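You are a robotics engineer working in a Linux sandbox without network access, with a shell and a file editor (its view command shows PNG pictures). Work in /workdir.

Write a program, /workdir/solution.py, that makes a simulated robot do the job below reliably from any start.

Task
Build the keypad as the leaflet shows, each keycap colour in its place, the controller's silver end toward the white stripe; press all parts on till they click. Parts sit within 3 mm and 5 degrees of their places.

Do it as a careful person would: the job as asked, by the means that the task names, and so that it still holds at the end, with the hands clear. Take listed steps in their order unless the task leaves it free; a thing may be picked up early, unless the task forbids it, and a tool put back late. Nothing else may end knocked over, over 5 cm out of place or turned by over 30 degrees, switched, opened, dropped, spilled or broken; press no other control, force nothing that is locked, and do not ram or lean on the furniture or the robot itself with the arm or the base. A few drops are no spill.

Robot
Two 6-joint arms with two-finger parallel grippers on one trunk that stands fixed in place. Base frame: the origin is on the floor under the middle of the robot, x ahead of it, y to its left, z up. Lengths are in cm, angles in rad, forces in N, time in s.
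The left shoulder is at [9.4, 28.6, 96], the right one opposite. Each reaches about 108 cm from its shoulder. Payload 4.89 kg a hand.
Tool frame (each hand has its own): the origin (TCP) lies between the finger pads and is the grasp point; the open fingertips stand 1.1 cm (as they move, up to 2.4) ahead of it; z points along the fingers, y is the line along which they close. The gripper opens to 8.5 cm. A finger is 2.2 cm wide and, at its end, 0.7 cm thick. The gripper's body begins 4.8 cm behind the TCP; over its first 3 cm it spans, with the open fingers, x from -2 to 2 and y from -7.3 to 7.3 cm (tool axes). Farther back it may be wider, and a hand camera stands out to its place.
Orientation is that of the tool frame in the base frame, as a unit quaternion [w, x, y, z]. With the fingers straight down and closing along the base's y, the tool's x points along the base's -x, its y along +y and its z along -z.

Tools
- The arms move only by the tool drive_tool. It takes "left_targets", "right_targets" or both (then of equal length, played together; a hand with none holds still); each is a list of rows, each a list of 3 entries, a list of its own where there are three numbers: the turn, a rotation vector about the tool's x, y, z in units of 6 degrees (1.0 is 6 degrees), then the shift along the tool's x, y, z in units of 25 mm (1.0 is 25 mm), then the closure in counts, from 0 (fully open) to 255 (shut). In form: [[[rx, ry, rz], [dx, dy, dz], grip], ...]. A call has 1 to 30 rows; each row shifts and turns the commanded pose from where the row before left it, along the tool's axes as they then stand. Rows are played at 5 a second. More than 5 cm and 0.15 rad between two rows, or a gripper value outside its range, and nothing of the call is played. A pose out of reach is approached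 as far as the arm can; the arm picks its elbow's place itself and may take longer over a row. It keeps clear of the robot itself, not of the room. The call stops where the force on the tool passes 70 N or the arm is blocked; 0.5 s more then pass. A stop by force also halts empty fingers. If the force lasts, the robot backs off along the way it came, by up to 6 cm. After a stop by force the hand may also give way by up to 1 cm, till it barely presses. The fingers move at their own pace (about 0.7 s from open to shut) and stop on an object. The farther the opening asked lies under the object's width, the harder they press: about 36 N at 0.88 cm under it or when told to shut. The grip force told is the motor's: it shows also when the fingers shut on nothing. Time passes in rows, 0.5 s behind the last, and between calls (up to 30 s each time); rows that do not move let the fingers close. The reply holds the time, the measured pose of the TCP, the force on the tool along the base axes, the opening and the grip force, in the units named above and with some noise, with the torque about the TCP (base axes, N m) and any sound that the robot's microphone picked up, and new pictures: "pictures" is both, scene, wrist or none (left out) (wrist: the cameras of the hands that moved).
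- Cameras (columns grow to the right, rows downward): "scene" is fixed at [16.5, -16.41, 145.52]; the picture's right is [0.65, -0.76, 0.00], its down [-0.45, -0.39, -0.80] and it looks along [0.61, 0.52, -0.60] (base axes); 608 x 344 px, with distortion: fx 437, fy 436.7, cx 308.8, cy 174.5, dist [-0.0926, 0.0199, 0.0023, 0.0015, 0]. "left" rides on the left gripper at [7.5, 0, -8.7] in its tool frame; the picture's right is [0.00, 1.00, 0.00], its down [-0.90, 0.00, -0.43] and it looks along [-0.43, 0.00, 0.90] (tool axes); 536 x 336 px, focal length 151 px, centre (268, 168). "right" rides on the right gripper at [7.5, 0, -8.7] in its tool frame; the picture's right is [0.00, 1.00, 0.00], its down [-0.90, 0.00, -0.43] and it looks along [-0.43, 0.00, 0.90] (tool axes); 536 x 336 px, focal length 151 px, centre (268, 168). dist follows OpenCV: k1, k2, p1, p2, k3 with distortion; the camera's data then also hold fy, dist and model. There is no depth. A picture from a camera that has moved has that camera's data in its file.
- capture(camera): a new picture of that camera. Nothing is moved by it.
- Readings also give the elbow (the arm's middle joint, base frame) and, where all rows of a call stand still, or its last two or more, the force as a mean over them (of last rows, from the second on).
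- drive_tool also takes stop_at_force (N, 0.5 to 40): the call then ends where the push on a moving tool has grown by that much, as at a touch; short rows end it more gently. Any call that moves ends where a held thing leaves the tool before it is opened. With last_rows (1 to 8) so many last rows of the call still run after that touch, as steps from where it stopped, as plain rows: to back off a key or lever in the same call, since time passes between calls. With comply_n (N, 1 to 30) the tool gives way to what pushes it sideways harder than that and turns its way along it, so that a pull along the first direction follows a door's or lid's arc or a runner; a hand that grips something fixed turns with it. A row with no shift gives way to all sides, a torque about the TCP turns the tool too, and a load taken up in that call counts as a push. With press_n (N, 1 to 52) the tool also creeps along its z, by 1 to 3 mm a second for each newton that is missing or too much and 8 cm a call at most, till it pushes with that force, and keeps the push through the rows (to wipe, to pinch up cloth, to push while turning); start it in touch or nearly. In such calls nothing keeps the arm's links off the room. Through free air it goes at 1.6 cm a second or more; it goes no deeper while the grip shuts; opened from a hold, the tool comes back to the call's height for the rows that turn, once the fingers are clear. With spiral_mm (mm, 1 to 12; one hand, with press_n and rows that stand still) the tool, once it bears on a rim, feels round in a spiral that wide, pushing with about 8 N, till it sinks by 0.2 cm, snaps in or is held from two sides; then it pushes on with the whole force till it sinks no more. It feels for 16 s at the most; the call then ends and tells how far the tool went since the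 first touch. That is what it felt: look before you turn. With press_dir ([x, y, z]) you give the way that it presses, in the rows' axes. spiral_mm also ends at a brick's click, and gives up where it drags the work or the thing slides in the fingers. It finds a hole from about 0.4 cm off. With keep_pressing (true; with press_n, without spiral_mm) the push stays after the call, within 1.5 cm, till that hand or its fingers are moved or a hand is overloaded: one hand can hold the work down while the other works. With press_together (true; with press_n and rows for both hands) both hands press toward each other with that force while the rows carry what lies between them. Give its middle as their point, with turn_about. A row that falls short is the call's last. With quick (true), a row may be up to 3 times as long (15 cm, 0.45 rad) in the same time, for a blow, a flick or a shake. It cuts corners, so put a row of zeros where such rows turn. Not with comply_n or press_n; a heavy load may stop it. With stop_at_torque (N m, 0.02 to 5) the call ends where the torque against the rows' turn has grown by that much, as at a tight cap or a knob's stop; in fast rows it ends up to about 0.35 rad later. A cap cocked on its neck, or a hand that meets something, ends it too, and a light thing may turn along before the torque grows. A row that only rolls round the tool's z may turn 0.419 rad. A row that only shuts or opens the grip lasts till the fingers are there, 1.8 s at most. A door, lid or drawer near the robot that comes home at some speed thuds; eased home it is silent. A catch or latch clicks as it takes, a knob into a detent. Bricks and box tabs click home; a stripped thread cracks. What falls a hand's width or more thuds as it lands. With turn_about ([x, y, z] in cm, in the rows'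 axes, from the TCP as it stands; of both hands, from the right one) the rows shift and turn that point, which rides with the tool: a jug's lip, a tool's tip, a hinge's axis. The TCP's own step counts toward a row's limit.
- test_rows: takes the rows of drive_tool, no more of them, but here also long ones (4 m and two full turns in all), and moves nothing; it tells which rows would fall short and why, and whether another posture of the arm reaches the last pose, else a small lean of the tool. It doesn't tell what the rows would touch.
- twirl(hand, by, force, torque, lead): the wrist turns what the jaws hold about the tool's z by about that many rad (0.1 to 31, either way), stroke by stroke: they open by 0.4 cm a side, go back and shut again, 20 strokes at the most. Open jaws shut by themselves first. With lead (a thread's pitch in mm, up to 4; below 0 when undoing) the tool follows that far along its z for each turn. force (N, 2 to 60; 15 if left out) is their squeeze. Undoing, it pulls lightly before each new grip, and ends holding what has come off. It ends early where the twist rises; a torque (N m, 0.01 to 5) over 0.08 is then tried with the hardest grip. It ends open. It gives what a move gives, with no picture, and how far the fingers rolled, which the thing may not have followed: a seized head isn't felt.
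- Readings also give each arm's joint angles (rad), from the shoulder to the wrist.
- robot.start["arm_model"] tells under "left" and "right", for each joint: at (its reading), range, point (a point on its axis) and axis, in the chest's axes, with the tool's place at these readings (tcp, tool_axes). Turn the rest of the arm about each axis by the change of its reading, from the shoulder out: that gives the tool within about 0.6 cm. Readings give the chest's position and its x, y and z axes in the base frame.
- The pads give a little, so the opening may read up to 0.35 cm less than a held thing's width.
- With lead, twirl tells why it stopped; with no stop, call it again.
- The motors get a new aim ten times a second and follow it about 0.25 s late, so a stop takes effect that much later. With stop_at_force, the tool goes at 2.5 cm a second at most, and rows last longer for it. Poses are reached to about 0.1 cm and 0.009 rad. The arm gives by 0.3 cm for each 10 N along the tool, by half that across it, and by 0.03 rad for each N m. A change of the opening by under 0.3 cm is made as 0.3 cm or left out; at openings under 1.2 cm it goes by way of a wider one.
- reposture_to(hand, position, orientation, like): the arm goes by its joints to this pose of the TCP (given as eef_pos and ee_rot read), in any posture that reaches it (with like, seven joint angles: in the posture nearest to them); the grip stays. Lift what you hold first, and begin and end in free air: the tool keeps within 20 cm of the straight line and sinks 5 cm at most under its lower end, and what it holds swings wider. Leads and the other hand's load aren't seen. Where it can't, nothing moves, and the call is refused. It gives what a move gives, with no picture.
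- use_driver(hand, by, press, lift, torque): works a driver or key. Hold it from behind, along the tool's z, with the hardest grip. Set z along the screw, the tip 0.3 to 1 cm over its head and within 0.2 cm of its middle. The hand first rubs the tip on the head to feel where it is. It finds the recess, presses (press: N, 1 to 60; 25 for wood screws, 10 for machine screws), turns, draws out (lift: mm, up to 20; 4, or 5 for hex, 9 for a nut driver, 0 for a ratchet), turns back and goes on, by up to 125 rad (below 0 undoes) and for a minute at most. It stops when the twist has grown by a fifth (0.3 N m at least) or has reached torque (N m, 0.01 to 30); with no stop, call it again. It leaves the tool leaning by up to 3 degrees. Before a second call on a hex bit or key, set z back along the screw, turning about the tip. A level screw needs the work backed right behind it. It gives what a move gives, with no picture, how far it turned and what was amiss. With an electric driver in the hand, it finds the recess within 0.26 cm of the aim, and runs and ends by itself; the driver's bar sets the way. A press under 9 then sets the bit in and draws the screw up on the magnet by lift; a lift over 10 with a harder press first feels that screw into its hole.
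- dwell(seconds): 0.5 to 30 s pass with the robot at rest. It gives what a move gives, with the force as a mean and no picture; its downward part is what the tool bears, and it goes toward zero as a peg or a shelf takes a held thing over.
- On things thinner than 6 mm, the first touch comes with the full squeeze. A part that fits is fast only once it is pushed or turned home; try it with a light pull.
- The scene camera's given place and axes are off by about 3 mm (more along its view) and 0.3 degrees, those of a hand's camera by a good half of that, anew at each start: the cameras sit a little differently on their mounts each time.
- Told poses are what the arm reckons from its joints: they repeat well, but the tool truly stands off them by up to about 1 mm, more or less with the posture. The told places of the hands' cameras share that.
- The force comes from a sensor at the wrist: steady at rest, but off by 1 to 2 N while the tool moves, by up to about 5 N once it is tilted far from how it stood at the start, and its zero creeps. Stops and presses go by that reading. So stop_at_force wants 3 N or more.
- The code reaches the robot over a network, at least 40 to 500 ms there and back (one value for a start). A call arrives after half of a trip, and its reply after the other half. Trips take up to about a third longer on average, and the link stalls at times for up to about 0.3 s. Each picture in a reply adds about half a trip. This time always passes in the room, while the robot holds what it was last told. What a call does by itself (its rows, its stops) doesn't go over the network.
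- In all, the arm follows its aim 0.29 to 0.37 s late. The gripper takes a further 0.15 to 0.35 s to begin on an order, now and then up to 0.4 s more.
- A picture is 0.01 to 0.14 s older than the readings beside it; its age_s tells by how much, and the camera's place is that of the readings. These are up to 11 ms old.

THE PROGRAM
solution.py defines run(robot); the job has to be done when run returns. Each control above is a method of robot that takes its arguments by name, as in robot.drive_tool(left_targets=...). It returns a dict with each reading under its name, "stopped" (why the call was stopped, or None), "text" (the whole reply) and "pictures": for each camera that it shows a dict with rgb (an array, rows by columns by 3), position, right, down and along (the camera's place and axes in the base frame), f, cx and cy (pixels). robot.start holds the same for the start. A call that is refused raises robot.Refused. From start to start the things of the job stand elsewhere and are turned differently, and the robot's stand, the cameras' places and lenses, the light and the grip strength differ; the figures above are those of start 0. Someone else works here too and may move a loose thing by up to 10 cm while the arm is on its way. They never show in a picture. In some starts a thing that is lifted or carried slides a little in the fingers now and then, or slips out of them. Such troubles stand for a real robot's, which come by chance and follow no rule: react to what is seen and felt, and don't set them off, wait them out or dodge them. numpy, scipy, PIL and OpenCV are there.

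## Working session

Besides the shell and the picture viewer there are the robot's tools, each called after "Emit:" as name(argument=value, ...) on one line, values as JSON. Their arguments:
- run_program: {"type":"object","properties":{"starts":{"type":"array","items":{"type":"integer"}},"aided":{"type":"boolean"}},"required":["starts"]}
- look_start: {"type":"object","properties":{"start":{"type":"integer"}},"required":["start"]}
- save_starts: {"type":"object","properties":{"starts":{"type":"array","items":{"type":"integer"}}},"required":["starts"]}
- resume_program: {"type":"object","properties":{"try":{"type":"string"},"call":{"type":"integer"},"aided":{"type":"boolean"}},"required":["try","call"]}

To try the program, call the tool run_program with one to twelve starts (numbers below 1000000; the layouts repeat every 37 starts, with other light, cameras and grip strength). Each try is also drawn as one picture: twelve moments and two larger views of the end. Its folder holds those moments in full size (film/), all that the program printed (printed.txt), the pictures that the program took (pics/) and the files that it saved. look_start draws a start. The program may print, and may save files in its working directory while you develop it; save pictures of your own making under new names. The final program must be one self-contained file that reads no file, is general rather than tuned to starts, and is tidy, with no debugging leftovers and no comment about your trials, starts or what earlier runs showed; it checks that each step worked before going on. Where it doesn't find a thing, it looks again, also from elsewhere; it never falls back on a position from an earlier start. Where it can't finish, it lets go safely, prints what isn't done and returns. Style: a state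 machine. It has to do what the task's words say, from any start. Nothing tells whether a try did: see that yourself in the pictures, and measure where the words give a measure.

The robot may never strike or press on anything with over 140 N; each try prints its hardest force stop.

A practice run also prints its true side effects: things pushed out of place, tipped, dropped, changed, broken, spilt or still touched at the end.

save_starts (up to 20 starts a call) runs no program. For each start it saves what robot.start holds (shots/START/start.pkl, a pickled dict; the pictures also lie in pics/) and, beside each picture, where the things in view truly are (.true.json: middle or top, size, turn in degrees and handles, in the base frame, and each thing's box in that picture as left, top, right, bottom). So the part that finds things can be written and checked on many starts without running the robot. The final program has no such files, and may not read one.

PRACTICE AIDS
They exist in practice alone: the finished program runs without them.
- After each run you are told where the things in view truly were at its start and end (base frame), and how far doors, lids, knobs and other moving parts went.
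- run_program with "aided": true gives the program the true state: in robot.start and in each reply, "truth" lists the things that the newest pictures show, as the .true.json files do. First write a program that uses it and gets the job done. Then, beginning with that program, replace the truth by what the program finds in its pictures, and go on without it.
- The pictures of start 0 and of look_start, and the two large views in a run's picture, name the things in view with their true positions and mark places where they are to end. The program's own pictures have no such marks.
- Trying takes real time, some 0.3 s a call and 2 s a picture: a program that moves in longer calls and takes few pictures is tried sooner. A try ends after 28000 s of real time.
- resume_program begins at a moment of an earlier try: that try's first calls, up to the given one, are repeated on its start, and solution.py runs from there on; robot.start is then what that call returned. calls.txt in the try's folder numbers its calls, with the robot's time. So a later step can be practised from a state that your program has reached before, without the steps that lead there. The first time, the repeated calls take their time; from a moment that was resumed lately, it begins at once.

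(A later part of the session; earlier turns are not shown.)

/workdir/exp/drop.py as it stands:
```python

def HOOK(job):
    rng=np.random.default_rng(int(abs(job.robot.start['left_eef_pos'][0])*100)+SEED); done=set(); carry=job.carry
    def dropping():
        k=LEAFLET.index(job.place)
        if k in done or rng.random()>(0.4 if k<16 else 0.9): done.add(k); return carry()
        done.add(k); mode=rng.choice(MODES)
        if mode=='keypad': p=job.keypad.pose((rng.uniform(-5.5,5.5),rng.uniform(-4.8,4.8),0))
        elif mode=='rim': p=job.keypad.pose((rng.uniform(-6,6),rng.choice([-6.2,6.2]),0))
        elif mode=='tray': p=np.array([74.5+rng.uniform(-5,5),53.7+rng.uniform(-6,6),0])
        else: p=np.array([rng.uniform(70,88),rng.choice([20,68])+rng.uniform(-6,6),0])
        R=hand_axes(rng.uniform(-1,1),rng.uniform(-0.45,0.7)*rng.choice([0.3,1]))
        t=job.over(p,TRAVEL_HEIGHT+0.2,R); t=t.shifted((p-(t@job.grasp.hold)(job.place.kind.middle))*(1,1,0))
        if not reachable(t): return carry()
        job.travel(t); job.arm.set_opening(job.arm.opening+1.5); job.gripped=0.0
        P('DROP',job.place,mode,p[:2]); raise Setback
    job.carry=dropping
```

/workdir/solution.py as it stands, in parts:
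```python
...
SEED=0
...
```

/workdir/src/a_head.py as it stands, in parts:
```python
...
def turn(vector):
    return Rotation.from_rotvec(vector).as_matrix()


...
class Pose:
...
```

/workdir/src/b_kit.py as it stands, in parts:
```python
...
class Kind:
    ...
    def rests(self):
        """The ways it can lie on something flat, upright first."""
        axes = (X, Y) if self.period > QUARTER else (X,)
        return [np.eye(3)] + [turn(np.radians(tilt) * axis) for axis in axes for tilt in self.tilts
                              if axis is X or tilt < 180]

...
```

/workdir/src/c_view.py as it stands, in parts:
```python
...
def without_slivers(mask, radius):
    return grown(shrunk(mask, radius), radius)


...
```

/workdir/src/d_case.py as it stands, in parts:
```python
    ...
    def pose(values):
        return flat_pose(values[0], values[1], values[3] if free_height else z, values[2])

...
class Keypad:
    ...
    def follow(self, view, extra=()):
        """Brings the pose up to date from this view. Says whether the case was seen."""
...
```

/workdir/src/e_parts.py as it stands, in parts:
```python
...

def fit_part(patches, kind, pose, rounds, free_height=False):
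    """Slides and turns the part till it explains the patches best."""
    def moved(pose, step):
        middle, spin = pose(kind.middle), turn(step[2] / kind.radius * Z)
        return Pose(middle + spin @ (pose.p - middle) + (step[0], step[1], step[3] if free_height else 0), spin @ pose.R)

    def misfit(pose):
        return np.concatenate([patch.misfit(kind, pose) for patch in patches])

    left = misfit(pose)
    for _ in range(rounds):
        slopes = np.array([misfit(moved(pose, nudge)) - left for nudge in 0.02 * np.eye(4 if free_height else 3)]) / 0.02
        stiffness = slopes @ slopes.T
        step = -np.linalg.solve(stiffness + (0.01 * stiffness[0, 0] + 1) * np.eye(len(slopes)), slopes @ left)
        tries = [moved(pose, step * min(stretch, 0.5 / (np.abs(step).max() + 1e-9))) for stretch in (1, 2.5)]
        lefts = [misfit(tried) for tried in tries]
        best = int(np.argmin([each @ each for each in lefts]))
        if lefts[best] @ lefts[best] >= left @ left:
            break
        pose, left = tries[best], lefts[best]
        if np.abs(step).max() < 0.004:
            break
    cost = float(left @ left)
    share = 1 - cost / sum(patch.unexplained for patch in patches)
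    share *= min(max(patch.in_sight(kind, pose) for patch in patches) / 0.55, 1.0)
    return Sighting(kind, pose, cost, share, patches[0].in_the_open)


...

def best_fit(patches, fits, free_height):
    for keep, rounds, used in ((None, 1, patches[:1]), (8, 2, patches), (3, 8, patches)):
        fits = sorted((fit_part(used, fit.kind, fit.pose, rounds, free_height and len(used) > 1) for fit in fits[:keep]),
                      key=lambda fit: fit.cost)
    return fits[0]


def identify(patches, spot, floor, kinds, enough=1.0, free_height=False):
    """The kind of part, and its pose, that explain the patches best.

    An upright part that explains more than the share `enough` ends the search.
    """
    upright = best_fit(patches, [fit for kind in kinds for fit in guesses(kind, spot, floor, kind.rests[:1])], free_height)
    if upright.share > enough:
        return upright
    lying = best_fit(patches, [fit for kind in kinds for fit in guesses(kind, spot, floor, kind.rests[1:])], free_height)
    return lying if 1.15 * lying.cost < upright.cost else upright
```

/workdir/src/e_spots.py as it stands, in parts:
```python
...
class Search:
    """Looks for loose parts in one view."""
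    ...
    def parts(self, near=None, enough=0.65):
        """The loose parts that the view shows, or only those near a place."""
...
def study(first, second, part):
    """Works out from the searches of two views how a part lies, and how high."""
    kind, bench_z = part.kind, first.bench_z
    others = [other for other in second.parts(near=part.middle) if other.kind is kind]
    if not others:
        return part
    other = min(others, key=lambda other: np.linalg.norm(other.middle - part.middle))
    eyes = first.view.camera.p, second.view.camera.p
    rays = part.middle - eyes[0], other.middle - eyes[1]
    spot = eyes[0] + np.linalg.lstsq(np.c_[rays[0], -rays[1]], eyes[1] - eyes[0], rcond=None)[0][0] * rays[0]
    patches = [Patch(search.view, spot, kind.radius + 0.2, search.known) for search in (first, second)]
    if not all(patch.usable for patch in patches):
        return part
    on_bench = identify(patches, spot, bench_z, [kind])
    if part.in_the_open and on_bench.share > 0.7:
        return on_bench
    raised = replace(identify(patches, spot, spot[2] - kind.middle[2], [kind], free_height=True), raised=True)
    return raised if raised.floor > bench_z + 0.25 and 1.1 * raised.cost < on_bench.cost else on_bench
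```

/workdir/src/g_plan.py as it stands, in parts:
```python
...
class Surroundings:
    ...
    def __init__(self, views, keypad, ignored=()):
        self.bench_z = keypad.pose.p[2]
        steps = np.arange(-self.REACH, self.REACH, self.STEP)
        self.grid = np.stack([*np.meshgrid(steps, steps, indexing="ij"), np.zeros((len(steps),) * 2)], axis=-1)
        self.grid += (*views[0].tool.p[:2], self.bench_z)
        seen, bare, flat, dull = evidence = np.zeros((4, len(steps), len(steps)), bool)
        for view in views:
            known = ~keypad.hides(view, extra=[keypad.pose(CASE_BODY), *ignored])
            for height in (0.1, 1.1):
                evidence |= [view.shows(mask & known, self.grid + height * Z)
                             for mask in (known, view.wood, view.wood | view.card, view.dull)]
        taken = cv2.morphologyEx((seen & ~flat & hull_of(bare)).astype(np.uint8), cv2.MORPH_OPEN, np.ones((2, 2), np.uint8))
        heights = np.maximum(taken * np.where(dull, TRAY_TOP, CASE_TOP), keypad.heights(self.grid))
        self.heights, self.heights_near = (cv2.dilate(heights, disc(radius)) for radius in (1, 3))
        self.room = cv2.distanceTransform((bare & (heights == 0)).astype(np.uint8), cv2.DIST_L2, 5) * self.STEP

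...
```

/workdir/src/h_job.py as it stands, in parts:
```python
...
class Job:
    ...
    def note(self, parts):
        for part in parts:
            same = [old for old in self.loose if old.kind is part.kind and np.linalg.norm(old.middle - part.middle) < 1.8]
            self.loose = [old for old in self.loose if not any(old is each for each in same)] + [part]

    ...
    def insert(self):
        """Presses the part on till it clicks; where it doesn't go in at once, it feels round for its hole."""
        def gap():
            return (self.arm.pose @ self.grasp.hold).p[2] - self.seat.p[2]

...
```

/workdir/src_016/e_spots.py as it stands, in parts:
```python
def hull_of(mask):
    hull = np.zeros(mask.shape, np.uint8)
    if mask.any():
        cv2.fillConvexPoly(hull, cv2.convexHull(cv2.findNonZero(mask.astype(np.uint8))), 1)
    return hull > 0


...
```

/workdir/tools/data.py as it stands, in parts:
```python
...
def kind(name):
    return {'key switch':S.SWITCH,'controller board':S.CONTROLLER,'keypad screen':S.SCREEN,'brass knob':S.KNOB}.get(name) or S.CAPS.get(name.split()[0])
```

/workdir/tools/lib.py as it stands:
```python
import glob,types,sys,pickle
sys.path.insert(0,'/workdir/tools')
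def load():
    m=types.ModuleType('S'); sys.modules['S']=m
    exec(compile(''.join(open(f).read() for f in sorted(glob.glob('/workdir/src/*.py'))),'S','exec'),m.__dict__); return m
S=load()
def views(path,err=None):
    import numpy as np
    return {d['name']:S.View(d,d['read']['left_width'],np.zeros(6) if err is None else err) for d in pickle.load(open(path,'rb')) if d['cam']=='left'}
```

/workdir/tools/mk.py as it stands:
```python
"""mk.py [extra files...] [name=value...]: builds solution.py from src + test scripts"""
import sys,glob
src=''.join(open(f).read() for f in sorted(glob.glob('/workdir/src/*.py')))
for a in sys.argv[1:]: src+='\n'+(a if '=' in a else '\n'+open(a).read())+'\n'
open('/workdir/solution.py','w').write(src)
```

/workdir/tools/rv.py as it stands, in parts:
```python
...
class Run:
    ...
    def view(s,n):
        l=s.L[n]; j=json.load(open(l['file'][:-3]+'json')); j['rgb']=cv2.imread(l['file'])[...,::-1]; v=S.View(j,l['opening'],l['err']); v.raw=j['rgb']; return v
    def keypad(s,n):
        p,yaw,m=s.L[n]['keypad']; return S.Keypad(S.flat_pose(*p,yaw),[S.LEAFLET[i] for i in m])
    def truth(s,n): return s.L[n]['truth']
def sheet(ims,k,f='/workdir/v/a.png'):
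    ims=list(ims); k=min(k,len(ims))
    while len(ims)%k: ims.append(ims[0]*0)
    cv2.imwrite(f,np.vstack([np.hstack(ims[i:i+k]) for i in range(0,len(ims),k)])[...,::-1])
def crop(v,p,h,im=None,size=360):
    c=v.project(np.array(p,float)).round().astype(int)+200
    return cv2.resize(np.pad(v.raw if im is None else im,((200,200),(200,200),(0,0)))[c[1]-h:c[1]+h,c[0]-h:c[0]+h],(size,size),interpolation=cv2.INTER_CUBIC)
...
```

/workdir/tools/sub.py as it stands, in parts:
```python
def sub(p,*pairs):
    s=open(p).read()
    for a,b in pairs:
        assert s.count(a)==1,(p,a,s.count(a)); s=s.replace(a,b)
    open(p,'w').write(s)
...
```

View /workdir/v/a.png

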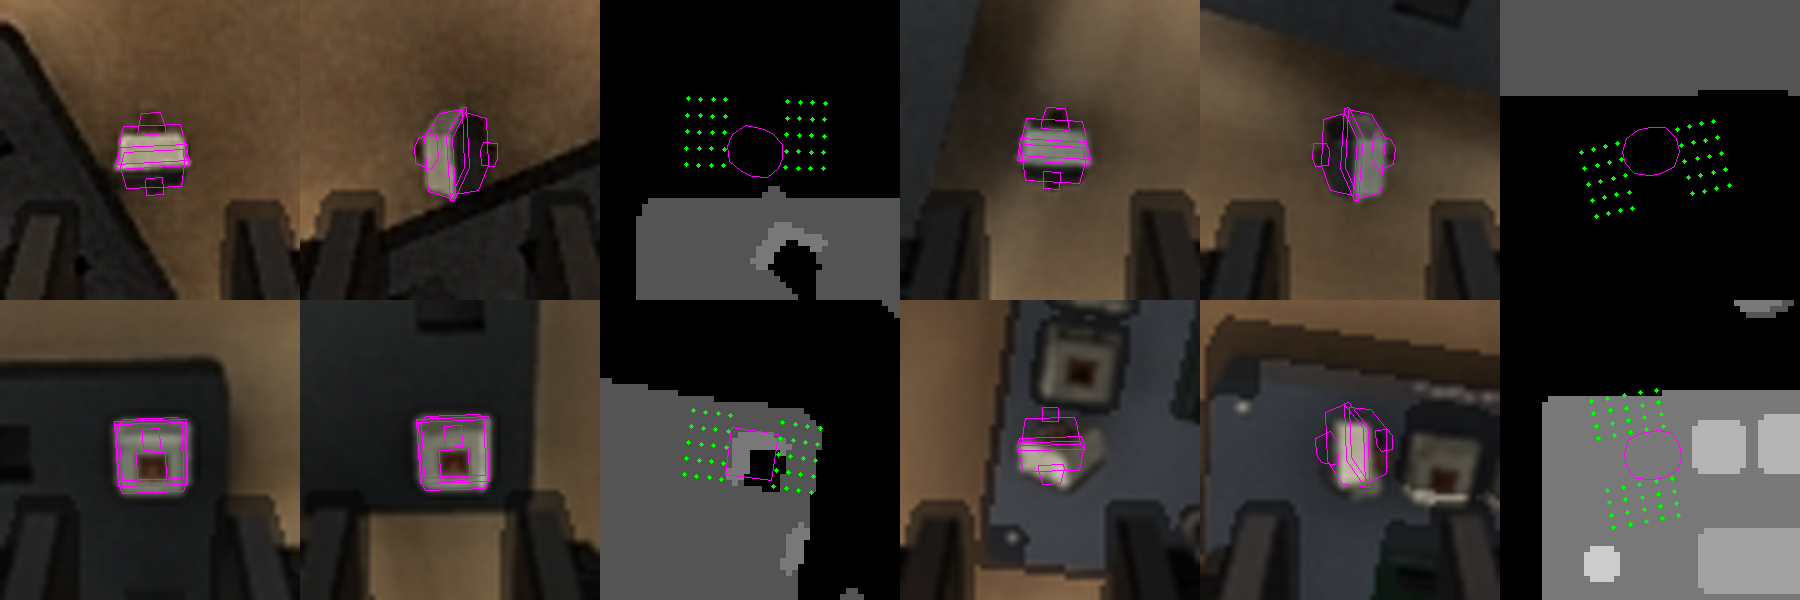

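```bash
cd /workdir && python - <<'E'
import sys; sys.path.insert(0,'tools')
from sub import *
sub('src/g_plan.py',("taken = cv2.morphologyEx((seen & ~flat & hull_of(bare)).astype(np.uint8), cv2.MORPH_OPEN, np.ones((2, 2), np.uint8))","taken = without_slivers(seen & ~flat & hull_of(bare), 1)"))
sub('src/e_parts.py',
('''def fit_part(patches, kind, pose, rounds, free_height=False):
    """Slides and turns the part till it explains the patches best."""
    def moved(pose, step):
        middle, spin = pose(kind.middle), turn(step[2] / kind.radius * Z)
        return Pose(middle + spin @ (pose.p - middle) + (step[0], step[1], step[3] if free_height else 0), spin @ pose.R)
''','''def fit_part(patches, kind, pose, rounds, free=False):
    """Slides and turns the part till it explains the patches best; if free, it also lifts and tilts it."""
    ways = np.eye(6) if free else np.eye(6)[[0, 1, 5]]

    def moved(pose, step):
        shift, spin = np.split(step @ ways, 2)
        middle, spin = pose(kind.middle), turn(spin / kind.radius)
        return Pose(middle + spin @ (pose.p - middle) + shift, spin @ pose.R)
'''),
("0.02 * np.eye(4 if free_height else 3)","0.02 * np.eye(len(ways))"),
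("def best_fit(patches, fits, free_height):","def best_fit(patches, fits, free):"),
("rounds, free_height and len(used) > 1)","rounds, free and len(used) > 1)"),
("enough=1.0, free_height=False):","enough=1.0, free=False):"),
("kind.rests[:1])], free_height)","kind.rests[:1])], free)"),("kind.rests[1:])], free_height)","kind.rests[1:])], free)"))
sub('src/e_spots.py',("[kind], free_height=True), raised=True)","[kind], free=True), raised=True)"),
("    return raised if raised.floor > bench_z + 0.25 and 1.1 * raised.cost < on_bench.cost else on_bench",
 "    return raised if (1.1 if raised.floor > bench_z + 0.3 else 1.5) * raised.cost < on_bench.cost else on_bench"))
E
python tools/rp.py 016_start6 111,113 switch 71.4,46.5,74.8 016_start2 127,129 switch 81,55,74.7 016_start36 27,29 switch 74.5,58,75.5 015_start0 177,179 switch 75.3,33.4,76.5 | grep -v "^\[\|truth"; python tools/mk.py exp/dev.py exp/drop.py SEED=0 "MODES=['keypad','keypad','keypad','rim','tray','bench']"
```

```text
  study [71.41 46.56 74.77] 102 0.82 False
  grasp direct False yaw -2 lean 0>0 cost 11.8 tip [70.81 46.58 74.27] play 1.2 spare 0.83 0.04s
  study [81.01 55.03 74.69] 102 0.74 False
  grasp direct False yaw 13 lean 0>0 cost 10.4 tip [81.01 55.03 74.19] play 1.2 spare 0.83 0.03s
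  study [74.49 57.97 75.49] 4 0.94 True
  grasp direct False yaw -8 lean 0>0 cost 6.3 tip [74.49 57.97 75.45] play 1.2 spare 0.51 0.01s
  study [75.56 33.35 76.33] 83 0.85 True
  grasp direct False yaw -50 lean 0>0 cost 13.2 tip [75.94 32.89 76.1 ] play 1.2 spare 0.86 0.03s
```

Emit:
run_program(starts=[6], aided=true)

```text
start 6: the program ran to its end; ended at 107 s after 61 calls; force stops 0; side effects: kp switch1 is still touched; picture: runs/018_start6/film.png
truly, at the start (base frame, cm): keypad case middle [79.7, 31.3, 75.7], turned -87.0 degrees; controller board middle [88.9, 29.0, 74.6], turned -108.0 degrees; keypad screen middle [91.8, 58.1, 75.0], turned -134.0 degrees; key switch middle [89.4, 48.4, 74.9], turned 125.0 degrees; red keycap middle [87.2, 16.3, 74.6], turned 57.0 degrees; key switch middle [66.3, 36.8, 74.9], turned 76.0 degrees; orange keycap middle [78.3, 18.3, 74.6], turned -123.0 degrees; key switch middle [61.0, 59.0, 74.9], turned 169.0 degrees; yellow keycap middle [71.2, 39.5, 74.6], turned -34.0 degrees; key switch middle [68.4, 54.7, 74.9], turned 79.0 degrees; green keycap middle [89.0, 24.0, 74.6], turned 42.0 degrees; key switch middle [92.5, 33.5, 74.9], turned -101.0 degrees; white keycap middle [93.7, 38.5, 74.6], turned 23.0 degrees; key switch middle [71.4, 46.4, 74.8], turned -114.0 degrees; pink keycap middle [94.2, 50.9, 74.6], turned 0.0 degrees; key switch middle [91.7, 18.0, 74.9], turned 107.0 degrees
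truly, at the end (base frame, cm): keypad case middle [73.3, 27.9, 75.7], turned -89.0 degrees; controller board middle [88.9, 29.0, 74.6], turned -108.0 degrees; keypad screen middle [91.8, 58.1, 75.0], turned -134.0 degrees; key switch middle [89.4, 48.4, 74.9], turned 125.0 degrees; red keycap middle [87.2, 16.3, 74.6], turned 57.0 degrees; key switch middle [77.0, 31.3, 76.2], turned 1.0 degrees; orange keycap middle [78.3, 18.3, 74.6], turned -123.0 degrees; key switch middle [61.0, 59.0, 74.9], turned 169.0 degrees; yellow keycap middle [71.2, 39.5, 74.6], turned -34.0 degrees; green keycap middle [89.0, 24.0, 74.6], turned 42.0 degrees; white keycap middle [93.7, 38.5, 74.6], turned 23.0 degrees; key switch middle [71.4, 46.4, 74.8], turned -114.0 degrees; pink keycap middle [94.2, 50.9, 74.6], turned 0.0 degrees; key switch middle [91.7, 18.0, 74.9], turned 107.0 degrees; purple keycap middle [82.2, 13.6, 74.6], turned -101.0 degrees; key switch middle [63.4, 45.0, 74.9], turned 23.0 degrees
CRASH .py", line 1574, in f
    try: r=getattr(Job,name)(s)
           ~~~~~~~~~~~~~~~~~^^^
  File "solution.py", line 1470, in insert
    for spiral in (None, 3, 5)[gap() > 0.25:]:
                  ~~~~~~~~~~~~^^^^^^^^^^^^^^^
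TypeError: slice indices must be integers or None or have an __index__ method

calls 61 cpu 17 {'calibrate!': 1}
```

```bash
cd /workdir && python tools/odd.py 018
```

```text
== 018_start6 CRASH .py", line 1574, in f     try: r=getattr(Job,name)(s)            ~~~~~~~~~~~~~~~~~^^^   File "solution.py", line 1470, in insert     for spiral in (None, 3, 5)[gap() > 0.25:]:                   
 !calibrate(calibrate w0.0) <touch> missing {'switch': 1} extra {}
38 switch [92.52 33.59 74.9] t0 s0.79 D y-11 l0>0 c0.4 DROP keypad [75.17 29.62]
49 switch [66.32 36.88 74.9] t0 s0.85 D y-13 l0>0 c0.4 p7:0.11 Traceback (most recent call last): TypeError: slice indices must be integers or None or have an __index__ method
```

```bash
cd /workdir && ps aux --sort=-%cpu | head -4 | cut -c1-150; cut -c1-200 runs/018_start6/note.txt | head -24; python - <<'E'
import sys; sys.path.insert(0,'/workdir/tools')
from rv import *
import glob
for d in sorted(glob.glob('runs/01[5-8]_*')):
    L=pickle.load(open(d+'/looks.pkl','rb')); last=None; ev=[]
    for l in L:
        for t in l['truth'] or []:
            if t['name']=='keypad case':
                c=np.array(t['centre'][:2])
                if last is not None and np.linalg.norm(c-last)>2: ev.append((l['n'],l['state'],last,c))
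                last=c
    if ev: print(d,ev)
R=Run('018_start6'); print([(n,l['state']) for n,l in R.L.items()][-8:])
n=[n for n,l in R.L.items() if l['state']=='recover'][-1]; print([t['centre'] for t in R.truth(n) if t['name']=='key switch'])
v=R.view(n); k=R.keypad(n); k.follow(v); s=S.Search(v,k); print([(p.kind.name,p.middle,round(p.share,2)) for p in s.parts() if p.kind is S.SWITCH]); im=v.raw.copy(); im[s.known]//=2; sheet([v.raw,im],2)
E
```

```text
USER       PID %CPU %MEM    VSZ   RSS TTY      STAT START   TIME COMMAND
root      1837  0.3  0.0      0     0 ?        I    09:08   0:49 [kdamond.0]
root         1  0.3  0.3  65432 13156 ?        S<Ll 08:23   0:54 /process_api --firecracker-init --addr 0.0.0.0:2024 --max-ws-buffer-size 32768 --bloc
   0    2.5 make_room>FIND_CASE 
   1    4.4 find_case>FEEL_BENCH [79.64 31.42 74.01] CERR [-0.06  0.12] 0.0
   [7] STOP stopped in row 15 (left hand): the force on the tool changed by as much as was asked; the commanded pose now lies on the row's lin None [69.56, 29.56, 76.43] [0.2, -0.1, 1.2]
   3   12.1 feel_bench>CALIBRATE [79.64 31.42 74.01] CERR [-0.06  0.12] 0.0
   7   22.3 calibrate SETBACK ['calibrate:1328'] w 0.0
  13   23.6 recover>FIND_CASE 
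  14   26.4 find_case>FEEL_BENCH [73.25 28.05 74.07] CERR [-0.05  0.05] -0.2
   [20] STOP stopped in row 17 (left hand): the force on the tool changed by as much as was asked; the commanded pose now lies on the row's lin None [64.09, 18.02, 76.42] [-0.3, 0.1, 1.1]
  16   34.5 feel_bench>CALIBRATE [73.25 28.05 74.  ] CERR [-0.05  0.05] -0.2
  20   67.6 calibrate>CHOOSE [ 0.01 -0.02  0.06 -0.16  0.13  0.11] missing {'switch': 1} extra {}
  38   67.6 choose>APPROACH switch at (-3.3, +3.8) [92.56 33.63 74.9 ] 0.87
  38   72.4 approach>GRIP [92.52 33.59 74.9 ] tilt 0 share 0.79 open True raised False ERR [0.02 0.09 0.  ] yaw -0 true tilt 0 | direct True yaw -11 lean 0>0 cost 0.4 spare 0.0 play 1.2
  40   80.4 grip>CARRY w 1.37 (1.56) f 32.6 hold [0.03 0.   3.52]
DROP switch at (-3.3, +3.8) keypad [75.17 29.62]
  46   86.5 recover>CHOOSE 
  49   86.5 choose>APPROACH switch at (-3.3, +3.8) [66.35 36.87 74.9 ] 0.89
  49   91.1 approach>GRIP [66.32 36.88 74.9 ] tilt 0 share 0.85 open True raised False ERR [0.02 0.08 0.  ] yaw 1 true tilt 0 | direct True yaw -13 lean 0>0 cost 0.4 spare 0.0 play 1.2
  51   99.1 grip>CARRY w 1.41 (1.56) f 32.4 hold [-0.01  0.    3.33]
  55  104.7 carry>INSERT CERR [-0.01  0.1 ] -0.4 foot-seat [ 0.03 -0.08  1.  ] case [73.29 28.1 ] ERR [ 0.08  0.06 -0.1 ] yaw -1 true tilt 1
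   [61] press 7 None at [77.1  31.43 78.64] gap 0.11 None  [] F [1.0, 0.9, 7.1] w 1.41
Traceback (most recent call last):
  File "solution.py", line 1583, in run
    try: (HOOK(job) if 'HOOK' in globals() else None); job.run()
                                                       ~~~~~~~^^
runs/018_start6 [(9, 'calibrate', array([79.7, 31.3]), array([73.3, 28. ]))]
[(34, 'calibrate'), (36, 'calibrate'), (38, 'calibrate'), (40, 'approach'), (49, 'recover'), (51, 'approach'), (57, 'carry'), (59, 'carry')]
[[89.4, 48.4, 74.9], [66.3, 36.8, 74.9], [61.0, 59.0, 74.9], [68.4, 54.7, 74.9], [79.5, 28.1, 74.8], [71.4, 46.4, 74.8], [91.7, 18.0, 74.9]]
[('switch', array([91.69, 18.2 , 74.9 ]), 0.84), ('switch', array([79.45, 27.99, 74.77]), 0.58), ('switch', array([66.35, 36.87, 74.9 ]), 0.89), ('switch', array([71.44, 46.54, 74.76]), 0.8), ('switch', array([68.37, 54.86, 74.9 ]), 0.81)]
```

```bash
cd /workdir && python - <<'E'
import sys; sys.path.insert(0,'tools')
from sub import *
sub('src/h_job.py',("for spiral in (None, 3, 5)[gap() > 0.25:]:","for spiral in (None, 3, 5) if gap() < 0.25 else (3, 5):"))
E
python tools/mk.py exp/dev.py exp/drop.py SEED=0 "MODES=['keypad','keypad','keypad','rim','tray','bench']"
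```

```text
(no output)
```

Emit:
run_program(starts=[6], aided=true)

```text
start 6: the program ran to its end; ended at 1821 s after 992 calls; force stops 0; side effects: none; picture: runs/019_start6/film.png
truly, at the start (base frame, cm): keypad case middle [79.7, 31.3, 75.7], turned -87.0 degrees; controller board middle [88.9, 29.0, 74.6], turned -108.0 degrees; keypad screen middle [91.8, 58.1, 75.0], turned -134.0 degrees; key switch middle [89.4, 48.4, 74.9], turned 125.0 degrees; red keycap middle [87.2, 16.3, 74.6], turned 57.0 degrees; key switch middle [66.3, 36.8, 74.9], turned 76.0 degrees; orange keycap middle [78.3, 18.3, 74.6], turned -123.0 degrees; key switch middle [61.0, 59.0, 74.9], turned 169.0 degrees; yellow keycap middle [71.2, 39.5, 74.6], turned -34.0 degrees; key switch middle [68.4, 54.7, 74.9], turned 79.0 degrees; green keycap middle [89.0, 24.0, 74.6], turned 42.0 degrees; key switch middle [92.5, 33.5, 74.9], turned -101.0 degrees; white keycap middle [93.7, 38.5, 74.6], turned 23.0 degrees; key switch middle [71.4, 46.4, 74.8], turned -114.0 degrees; pink keycap middle [94.2, 50.9, 74.6], turned 0.0 degrees; key switch middle [91.7, 18.0, 74.9], turned 107.0 degrees
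truly, at the end (base frame, cm): keypad case middle [79.5, 31.0, 75.7], turned -86.0 degrees; controller board middle [66.2, 57.6, 74.5], turned 180.0 degrees; keypad screen middle [91.8, 58.1, 75.0], turned -134.0 degrees; red keycap middle [83.1, 34.6, 77.3], turned 94.0 degrees; orange keycap middle [83.3, 32.4, 77.3], turned -176.0 degrees; yellow keycap middle [83.4, 30.2, 77.3], turned 93.0 degrees; key switch middle [83.4, 30.2, 76.1], turned 93.0 degrees; green keycap middle [83.5, 28.0, 77.3], turned 93.0 degrees; key switch middle [83.1, 34.6, 76.1], turned 94.0 degrees; white keycap middle [75.5, 34.1, 77.3], turned 94.0 degrees; pink keycap middle [75.7, 31.9, 77.3], turned -86.0 degrees; key switch middle [83.5, 28.0, 76.1], turned -176.0 degrees; purple keycap middle [75.8, 29.7, 77.3], turned -177.0 degrees; key switch middle [75.5, 34.1, 76.1], turned 93.0 degrees; blue keycap middle [75.9, 27.5, 77.3], turned 3.0 degrees; brass knob middle [79.2, 35.9, 77.1], turned 116.0 degrees
Not mounted: controller at (+0.0, +0.0); screen at (+0.0, +0.0); knob at (+5.0, +0.0)
calls 992 cpu 213 {'set_down': 26, 'survey': 36, 'push_home!': 3, 'grip!': 1}
```

```bash
cd /workdir && python tools/odd.py 019
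```

```text
== 019_start6 Not mounted: controller at (+0.0, +0.0); screen at (+0.0, +0.0); knob at (+5.0, +0.0) calls 992 cpu 213 {'set_down': 26, 'survey': 36, 'push_home!': 3, 'grip!': 1} 
 missing {'switch': 1} extra {}
25 switch [92.52 33.55 74.91] t0 s0.81 D y-11 l0>0 c0.4 DROP keypad [81.47 32.98]
36 switch [82.87 33.84 76.9] t60 s0.84 RAISED err[-0.03 0.34 0.1]t73 R y75 l0>0 c8.9
51 switch [85.54 52.79 74.78] t72 s0.80 R y-83 l-30>42 c3.8
96 switch [68.34 54.82 74.91] t0 s0.84 D y-12 l0>0 c0.4 DROP bench [75.12 71.66]
122 switch [71.35 46.57 74.77] t102 s0.82 R y-2 l0>0 c11.8
137 switch [67.26 49.33 74.78] t72 s0.87 R y-20 l45>-27 c3.5
152 switch [66.48 50.07 74.91] t0 s0.88 D y-1 l0>0 c0.3 DROP keypad [80.98 31.98]
193 switch [66.32 36.92 74.91] t0 s0.82 D y-16 l0>0 c0.4 p7:0.09 p25:-0.04* .. ..
218 switch NOT THERE [81.75 33.4 76.77] .. .. .
230 switch [81.77 33.82 76.78] t72 s0.58 RAISED err[0.07 0.52 -0.02]t102 R y80 l0>0 c10.2
245 switch [85.13 49.56 74.77] t102 s0.82 R y-4 l22>-30 c5.4
260 switch [84.55 59.79 74.77] t102 s0.77 R y3 l22>-7 c5.8
275 switch [82.11 60.5 74.78] t72 s0.83 R y91 l45>-27 c3.8
290 switch [80.1 62.01 74.91] t0 s0.81 D y3 l0>0 c0.3 DROP tray [77.28 55.29]
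301 switch [77.74 54.94 74.91] t0 s0.85 err[0.54 -0.36 -1.39]t0 D y-36 l0>0 c13.3 <touch> p7:-0.66 p25:-0.70 p33:0.93 !push_home(push_home w0.0)
327 switch [75.76 30.77 76.73] t12 s0.90 RAISED R y5 l0>0 c7.7
357 switch [60.91 59.21 74.91] t0 s0.80 D y-11 l0>0 c0.4 DROP keypad [80.66 35.77]
368 switch [80.6 39.22 74.77] t102 s0.82 R y-89 l12>12 c14.5
383 switch [85.23 52.01 74.77] t102 s0.78 R y-55 l-22>44 c5.1
415 red [87.13 16.46 74.63] t0 s0.92 D y-34 l0>0 c0.5 DROP keypad [76.86 31.31]
426 red [78. 31.13 77.03] t32 s0.96 RAISED R y-4 l0>0 c7.8
456 orange [78.31 18.43 74.63] t0 s0.92 D y-33 l0>0 c0.5 DROP keypad [77.37 36.13]
467 orange [77.37 36.4 76.59] t7 s0.96 RAISED R y54 l0>0 c7.8
497 yellow [71.09 39.62 74.63] t0 s0.89 D y-34 l0>0 c0.5 DROP rim [86.01 28.25]
508 yellow [86.93 31.58 74.63] t0 s0.87 R y-23 l-15>-15 c4.4
613 controller [88.95 29.14 74.61] t0 s0.89 D y73 l0>0 c0.7 DROP keypad [77.91 36.]
624 controller [72.97 39.93 74.61] t180 s0.78 R y-21 l-7>45 c10.5 <touch> !grip(check w3.0)
633 controller [72.95 39.95 74.61] t180 s0.77 R y-21 l30>30 c12.5 narrow
648 controller [67.97 39.66 74.61] t180 s0.79 R y-1 l-30>45 c8.0 <touch>
663 controller NOT THERE [65.07 46.05 75.73]
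665 controller [62.43 46.14 74.61] t180 s0.79 R y0 l45>-30 c8.1
680 controller [66.05 54.76 74.61] t180 s0.77 R y-1 l45>-30 c8.1
697 controller [66.59 49.09 74.61] t180 s0.78 R y-0 l-30>45 c8.0
714 controller NOT THERE [65.38 56.5 75.69]
716 controller [62.76 56.75 74.61] t180 s0.79 R y-1 l45>-30 c8.1
731 controller [66.16 65.4 74.61] t180 s0.74 R y-2 l45>-30 c8.1
748 controller [66.71 71.18 74.61] t180 s0.73 err[0.01 0.28 0.11]t172 R y1 l-30>45 c8.0
765 controller NOT THERE [65.68 73.37 75.69]
767 controller [62.99 73.53 74.61] t180 s0.73 R y1 l45>-30 c8.1
782 knob [63.23 30.17 74.88] t0 s0.80 D y1 l0>0 c0.3 DROP bench [83.5 69.25]
793 knob [87.63 43.82 74.88] t0 s0.74 D y1 l0>0 c0.3 p7:1.12 p25s3:-0.65 p33:1.22 !push_home(push_home w0.0)
816 knob [79.21 37.72 76.7] t97 s0.89 RAISED R y-85 l0>0 c10.1
831 knob [68.99 39.78 74.88] t0 s0.76 D y-3 l0>0 c0.3 p7:1.03 p25s3:0.43 p25s5:-0.59 p33:0.76 !push_home(push_home w0.0)
870 knob [77.09 38.92 75.02] t90 s0.83 R y-78 l0>0 c11.4
885 knob [68.68 39.82 75.02] t90 s0.84 R y-3 l45>-30 c4.0
900 knob [67.75 39.63 74.88] t0 s0.86 D y5 l0>0 c0.3 DROP tray [75.89 49.74]
911 knob NOT THERE [76.54 49.62 74.88] .
917 knob NOT THERE [75.98 51.01 74.88] .
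921 knob NOT THERE [76.33 50.31 74.88] .
925 knob NOT THERE [76.25 48.64 74.88] .. .. .
937 knob NOT THERE [76.2 49.72 74.88] ..
943 knob NOT THERE [76.15 51.27 74.88] .. ..
953 knob NOT THERE [76.12 48.92 74.88] .
957 knob NOT THERE [76.11 50.47 74.88] .. .. .
971 knob NOT THERE [75.95 51.03 74.88] .
975 knob NOT THERE [76.35 50.33 74.88] .
979 knob NOT THERE [76.23 48.7 74.88] .. .. .
```

```bash
cd /workdir && stat -c '%y %n' runs/016_*/note.txt | cut -c12-19,36- | tr '\n' ' '; echo; python tools/rp.py 019_start6 303,305 switch 77.5,55.2,75.5  019_start6 913 knob 76.2,50,75.5 019_start6 795 knob 87.6,43.8,74.9 019_start6 833 knob 69,39.8,74.9  019_start6 784 knob 63.2,30.2,74.9 019_start6 650,652 controller 68,39.7,74.6
```

```text
11:51:01 runs/016_start1/note.txt 12:02:12 runs/016_start10/note.txt 11:27:09 runs/016_start2/note.txt 11:56:42 runs/016_start3/note.txt 11:53:51 runs/016_start36/note.txt 12:06:24 runs/016_start4/note.txt 12:25:31 runs/016_start5/note.txt 11:24:58 runs/016_start6/note.txt 
[303, 305] [('switch', array([77.74, 54.94, 74.91]), 0, 0.85, np.False_, False)]
  study [77.74 54.94 74.91] 0 0.85 False
  grasp direct True yaw -36 lean 0>0 cost 13.3 tip [77.74 54.94 75.  ] play 1.2 spare 0.00 0.07s
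  truth [('key switch', [77.2, 55.3, 76.3], 0)]
[913] []
  truth []
[795] [('knob', array([87.63, 43.82, 74.88]), 0, 0.74, np.True_, False)]
  grasp direct True yaw 1 lean 0>0 cost 0.3 tip [87.63 43.82 74.42] play 1.2 spare 0.00 0.03s
  truth []
[833] [('knob', array([68.99, 39.78, 74.88]), 0, 0.76, np.True_, False)]
  grasp direct True yaw -3 lean 0>0 cost 0.3 tip [68.99 39.78 74.42] play 1.2 spare 0.00 0.03s
  truth []
[784] [('knob', array([63.23, 30.17, 74.88]), 0, 0.8, np.True_, False)]
  grasp direct True yaw 1 lean 0>0 cost 0.3 tip [63.23 30.17 74.42] play 1.2 spare 0.00 0.03s
  truth []
[650, 652] [('controller', array([67.97, 39.66, 74.61]), 180, 0.79, np.True_, False)]
  study [67.97 39.66 74.61] 180 0.79 False
  grasp direct False yaw -1 lean -30>45 cost 8.0 tip [68.59 39.64 74.73] play 1.2 spare 0.00 0.01s
  truth [('controller board', [68.0, 39.5, 74.5], 172)]
```

View /workdir/v/a.png

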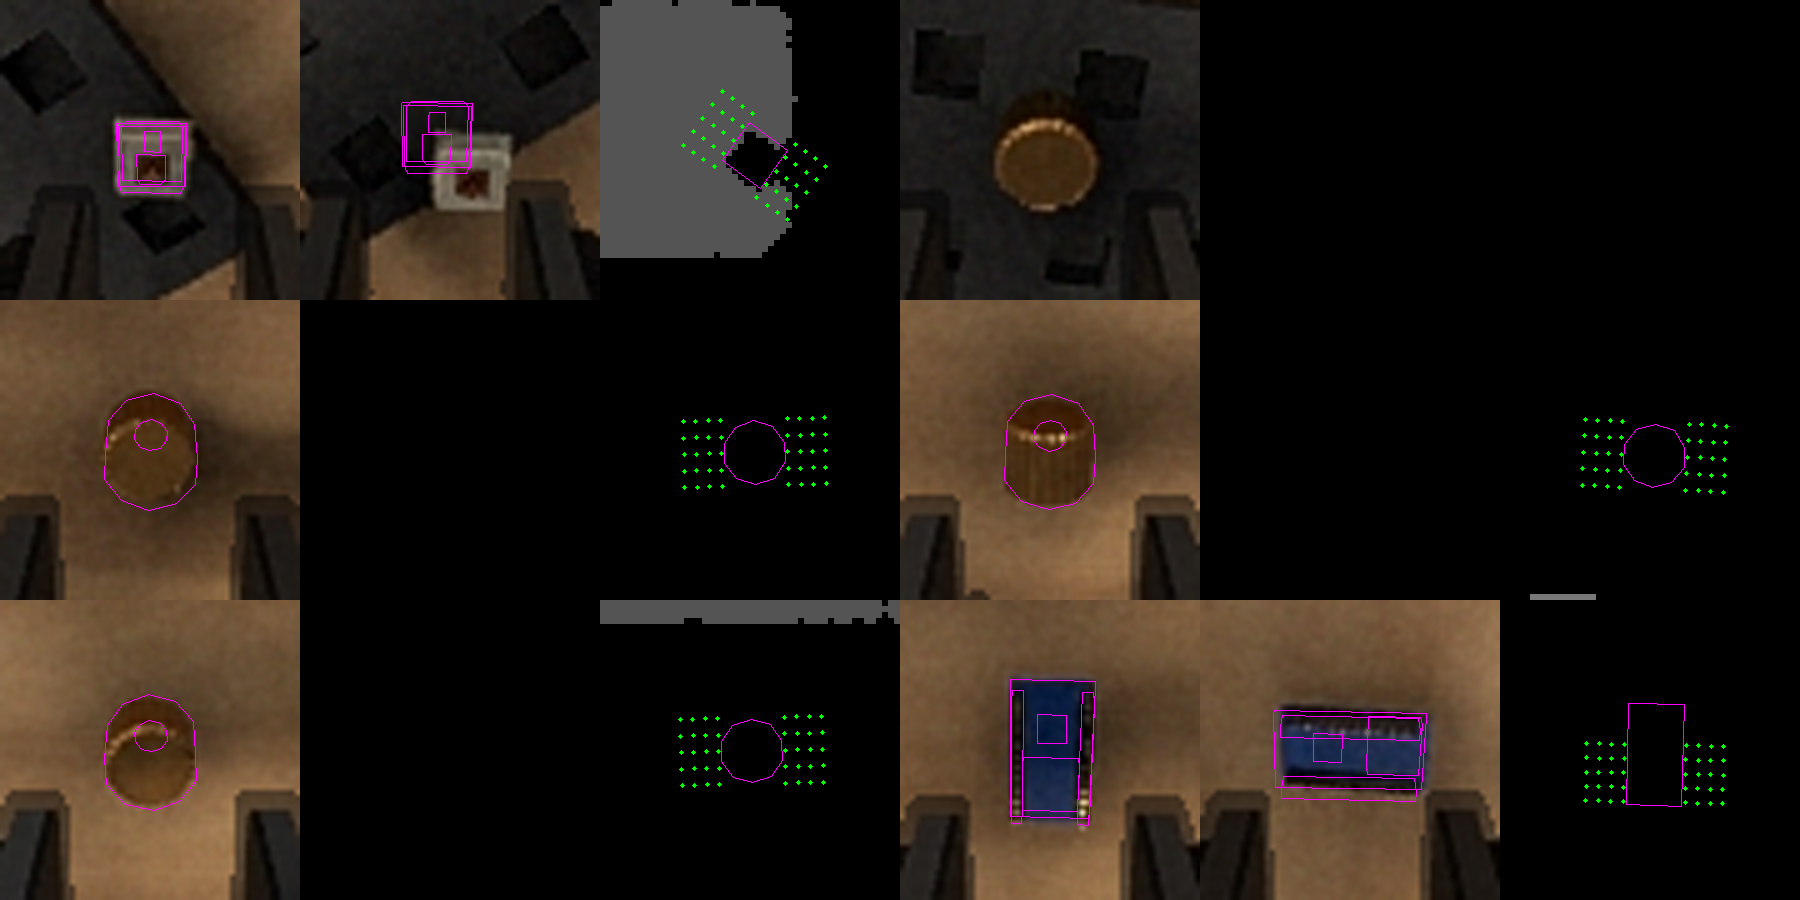

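```bash
cd /workdir && cat > tools/t25.py <<'E'
from rv import *
import re
ims=[]
for tag,rng in (('019_start6',(780,905)),('016_start10',(780,830)),('016_start3',(280,310))):
    R=Run(tag)
    for l in open(R.dir+'/note.txt'):
        m=re.match(r' *(\d+) +\S+ approach>GRIP \[(.*?)\] tilt (\d+)',l)
        if m and rng[0]<=int(m[1])<=rng[1]:
            for n in (int(m[1])+2,int(m[1])+4):
                if n in R.L and R.L[n]['state']=='approach':
                    v=R.view(n); im=crop(v,m[2].split(),17,np.clip(v.raw*1.7,0,255).astype(np.uint8),220); T=[t['tilt'] for t in R.truth(n) if 'knob' in t['name']]
                    cv2.putText(im,f'{tag[-2:]} {n} t{m[3]} {T}',(2,14),0,.45,(255,255,255),1); ims.append(im)
sheet(ims[:21],7)
E
python tools/t25.py
```

```text
(no output)
```

```bash
cd /workdir && wc -l src/*.py && ls runs | tail -20
```

```text
   78 src/a_head.py
  178 src/b_kit.py
  133 src/c_view.py
  185 src/d_case.py
  175 src/e_parts.py
  110 src/e_spots.py
   88 src/f_arm.py
  201 src/g_plan.py
  375 src/h_job.py
 1523 total
010_start16
010_start17
010_start18
011_start0
012_start0
013_start0
014_start0
015_start0
016_start1
016_start10
016_start2
016_start3
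016_start36
016_start4
016_start5
016_start6
017_start3
017_start6
018_start6
019_start6
```

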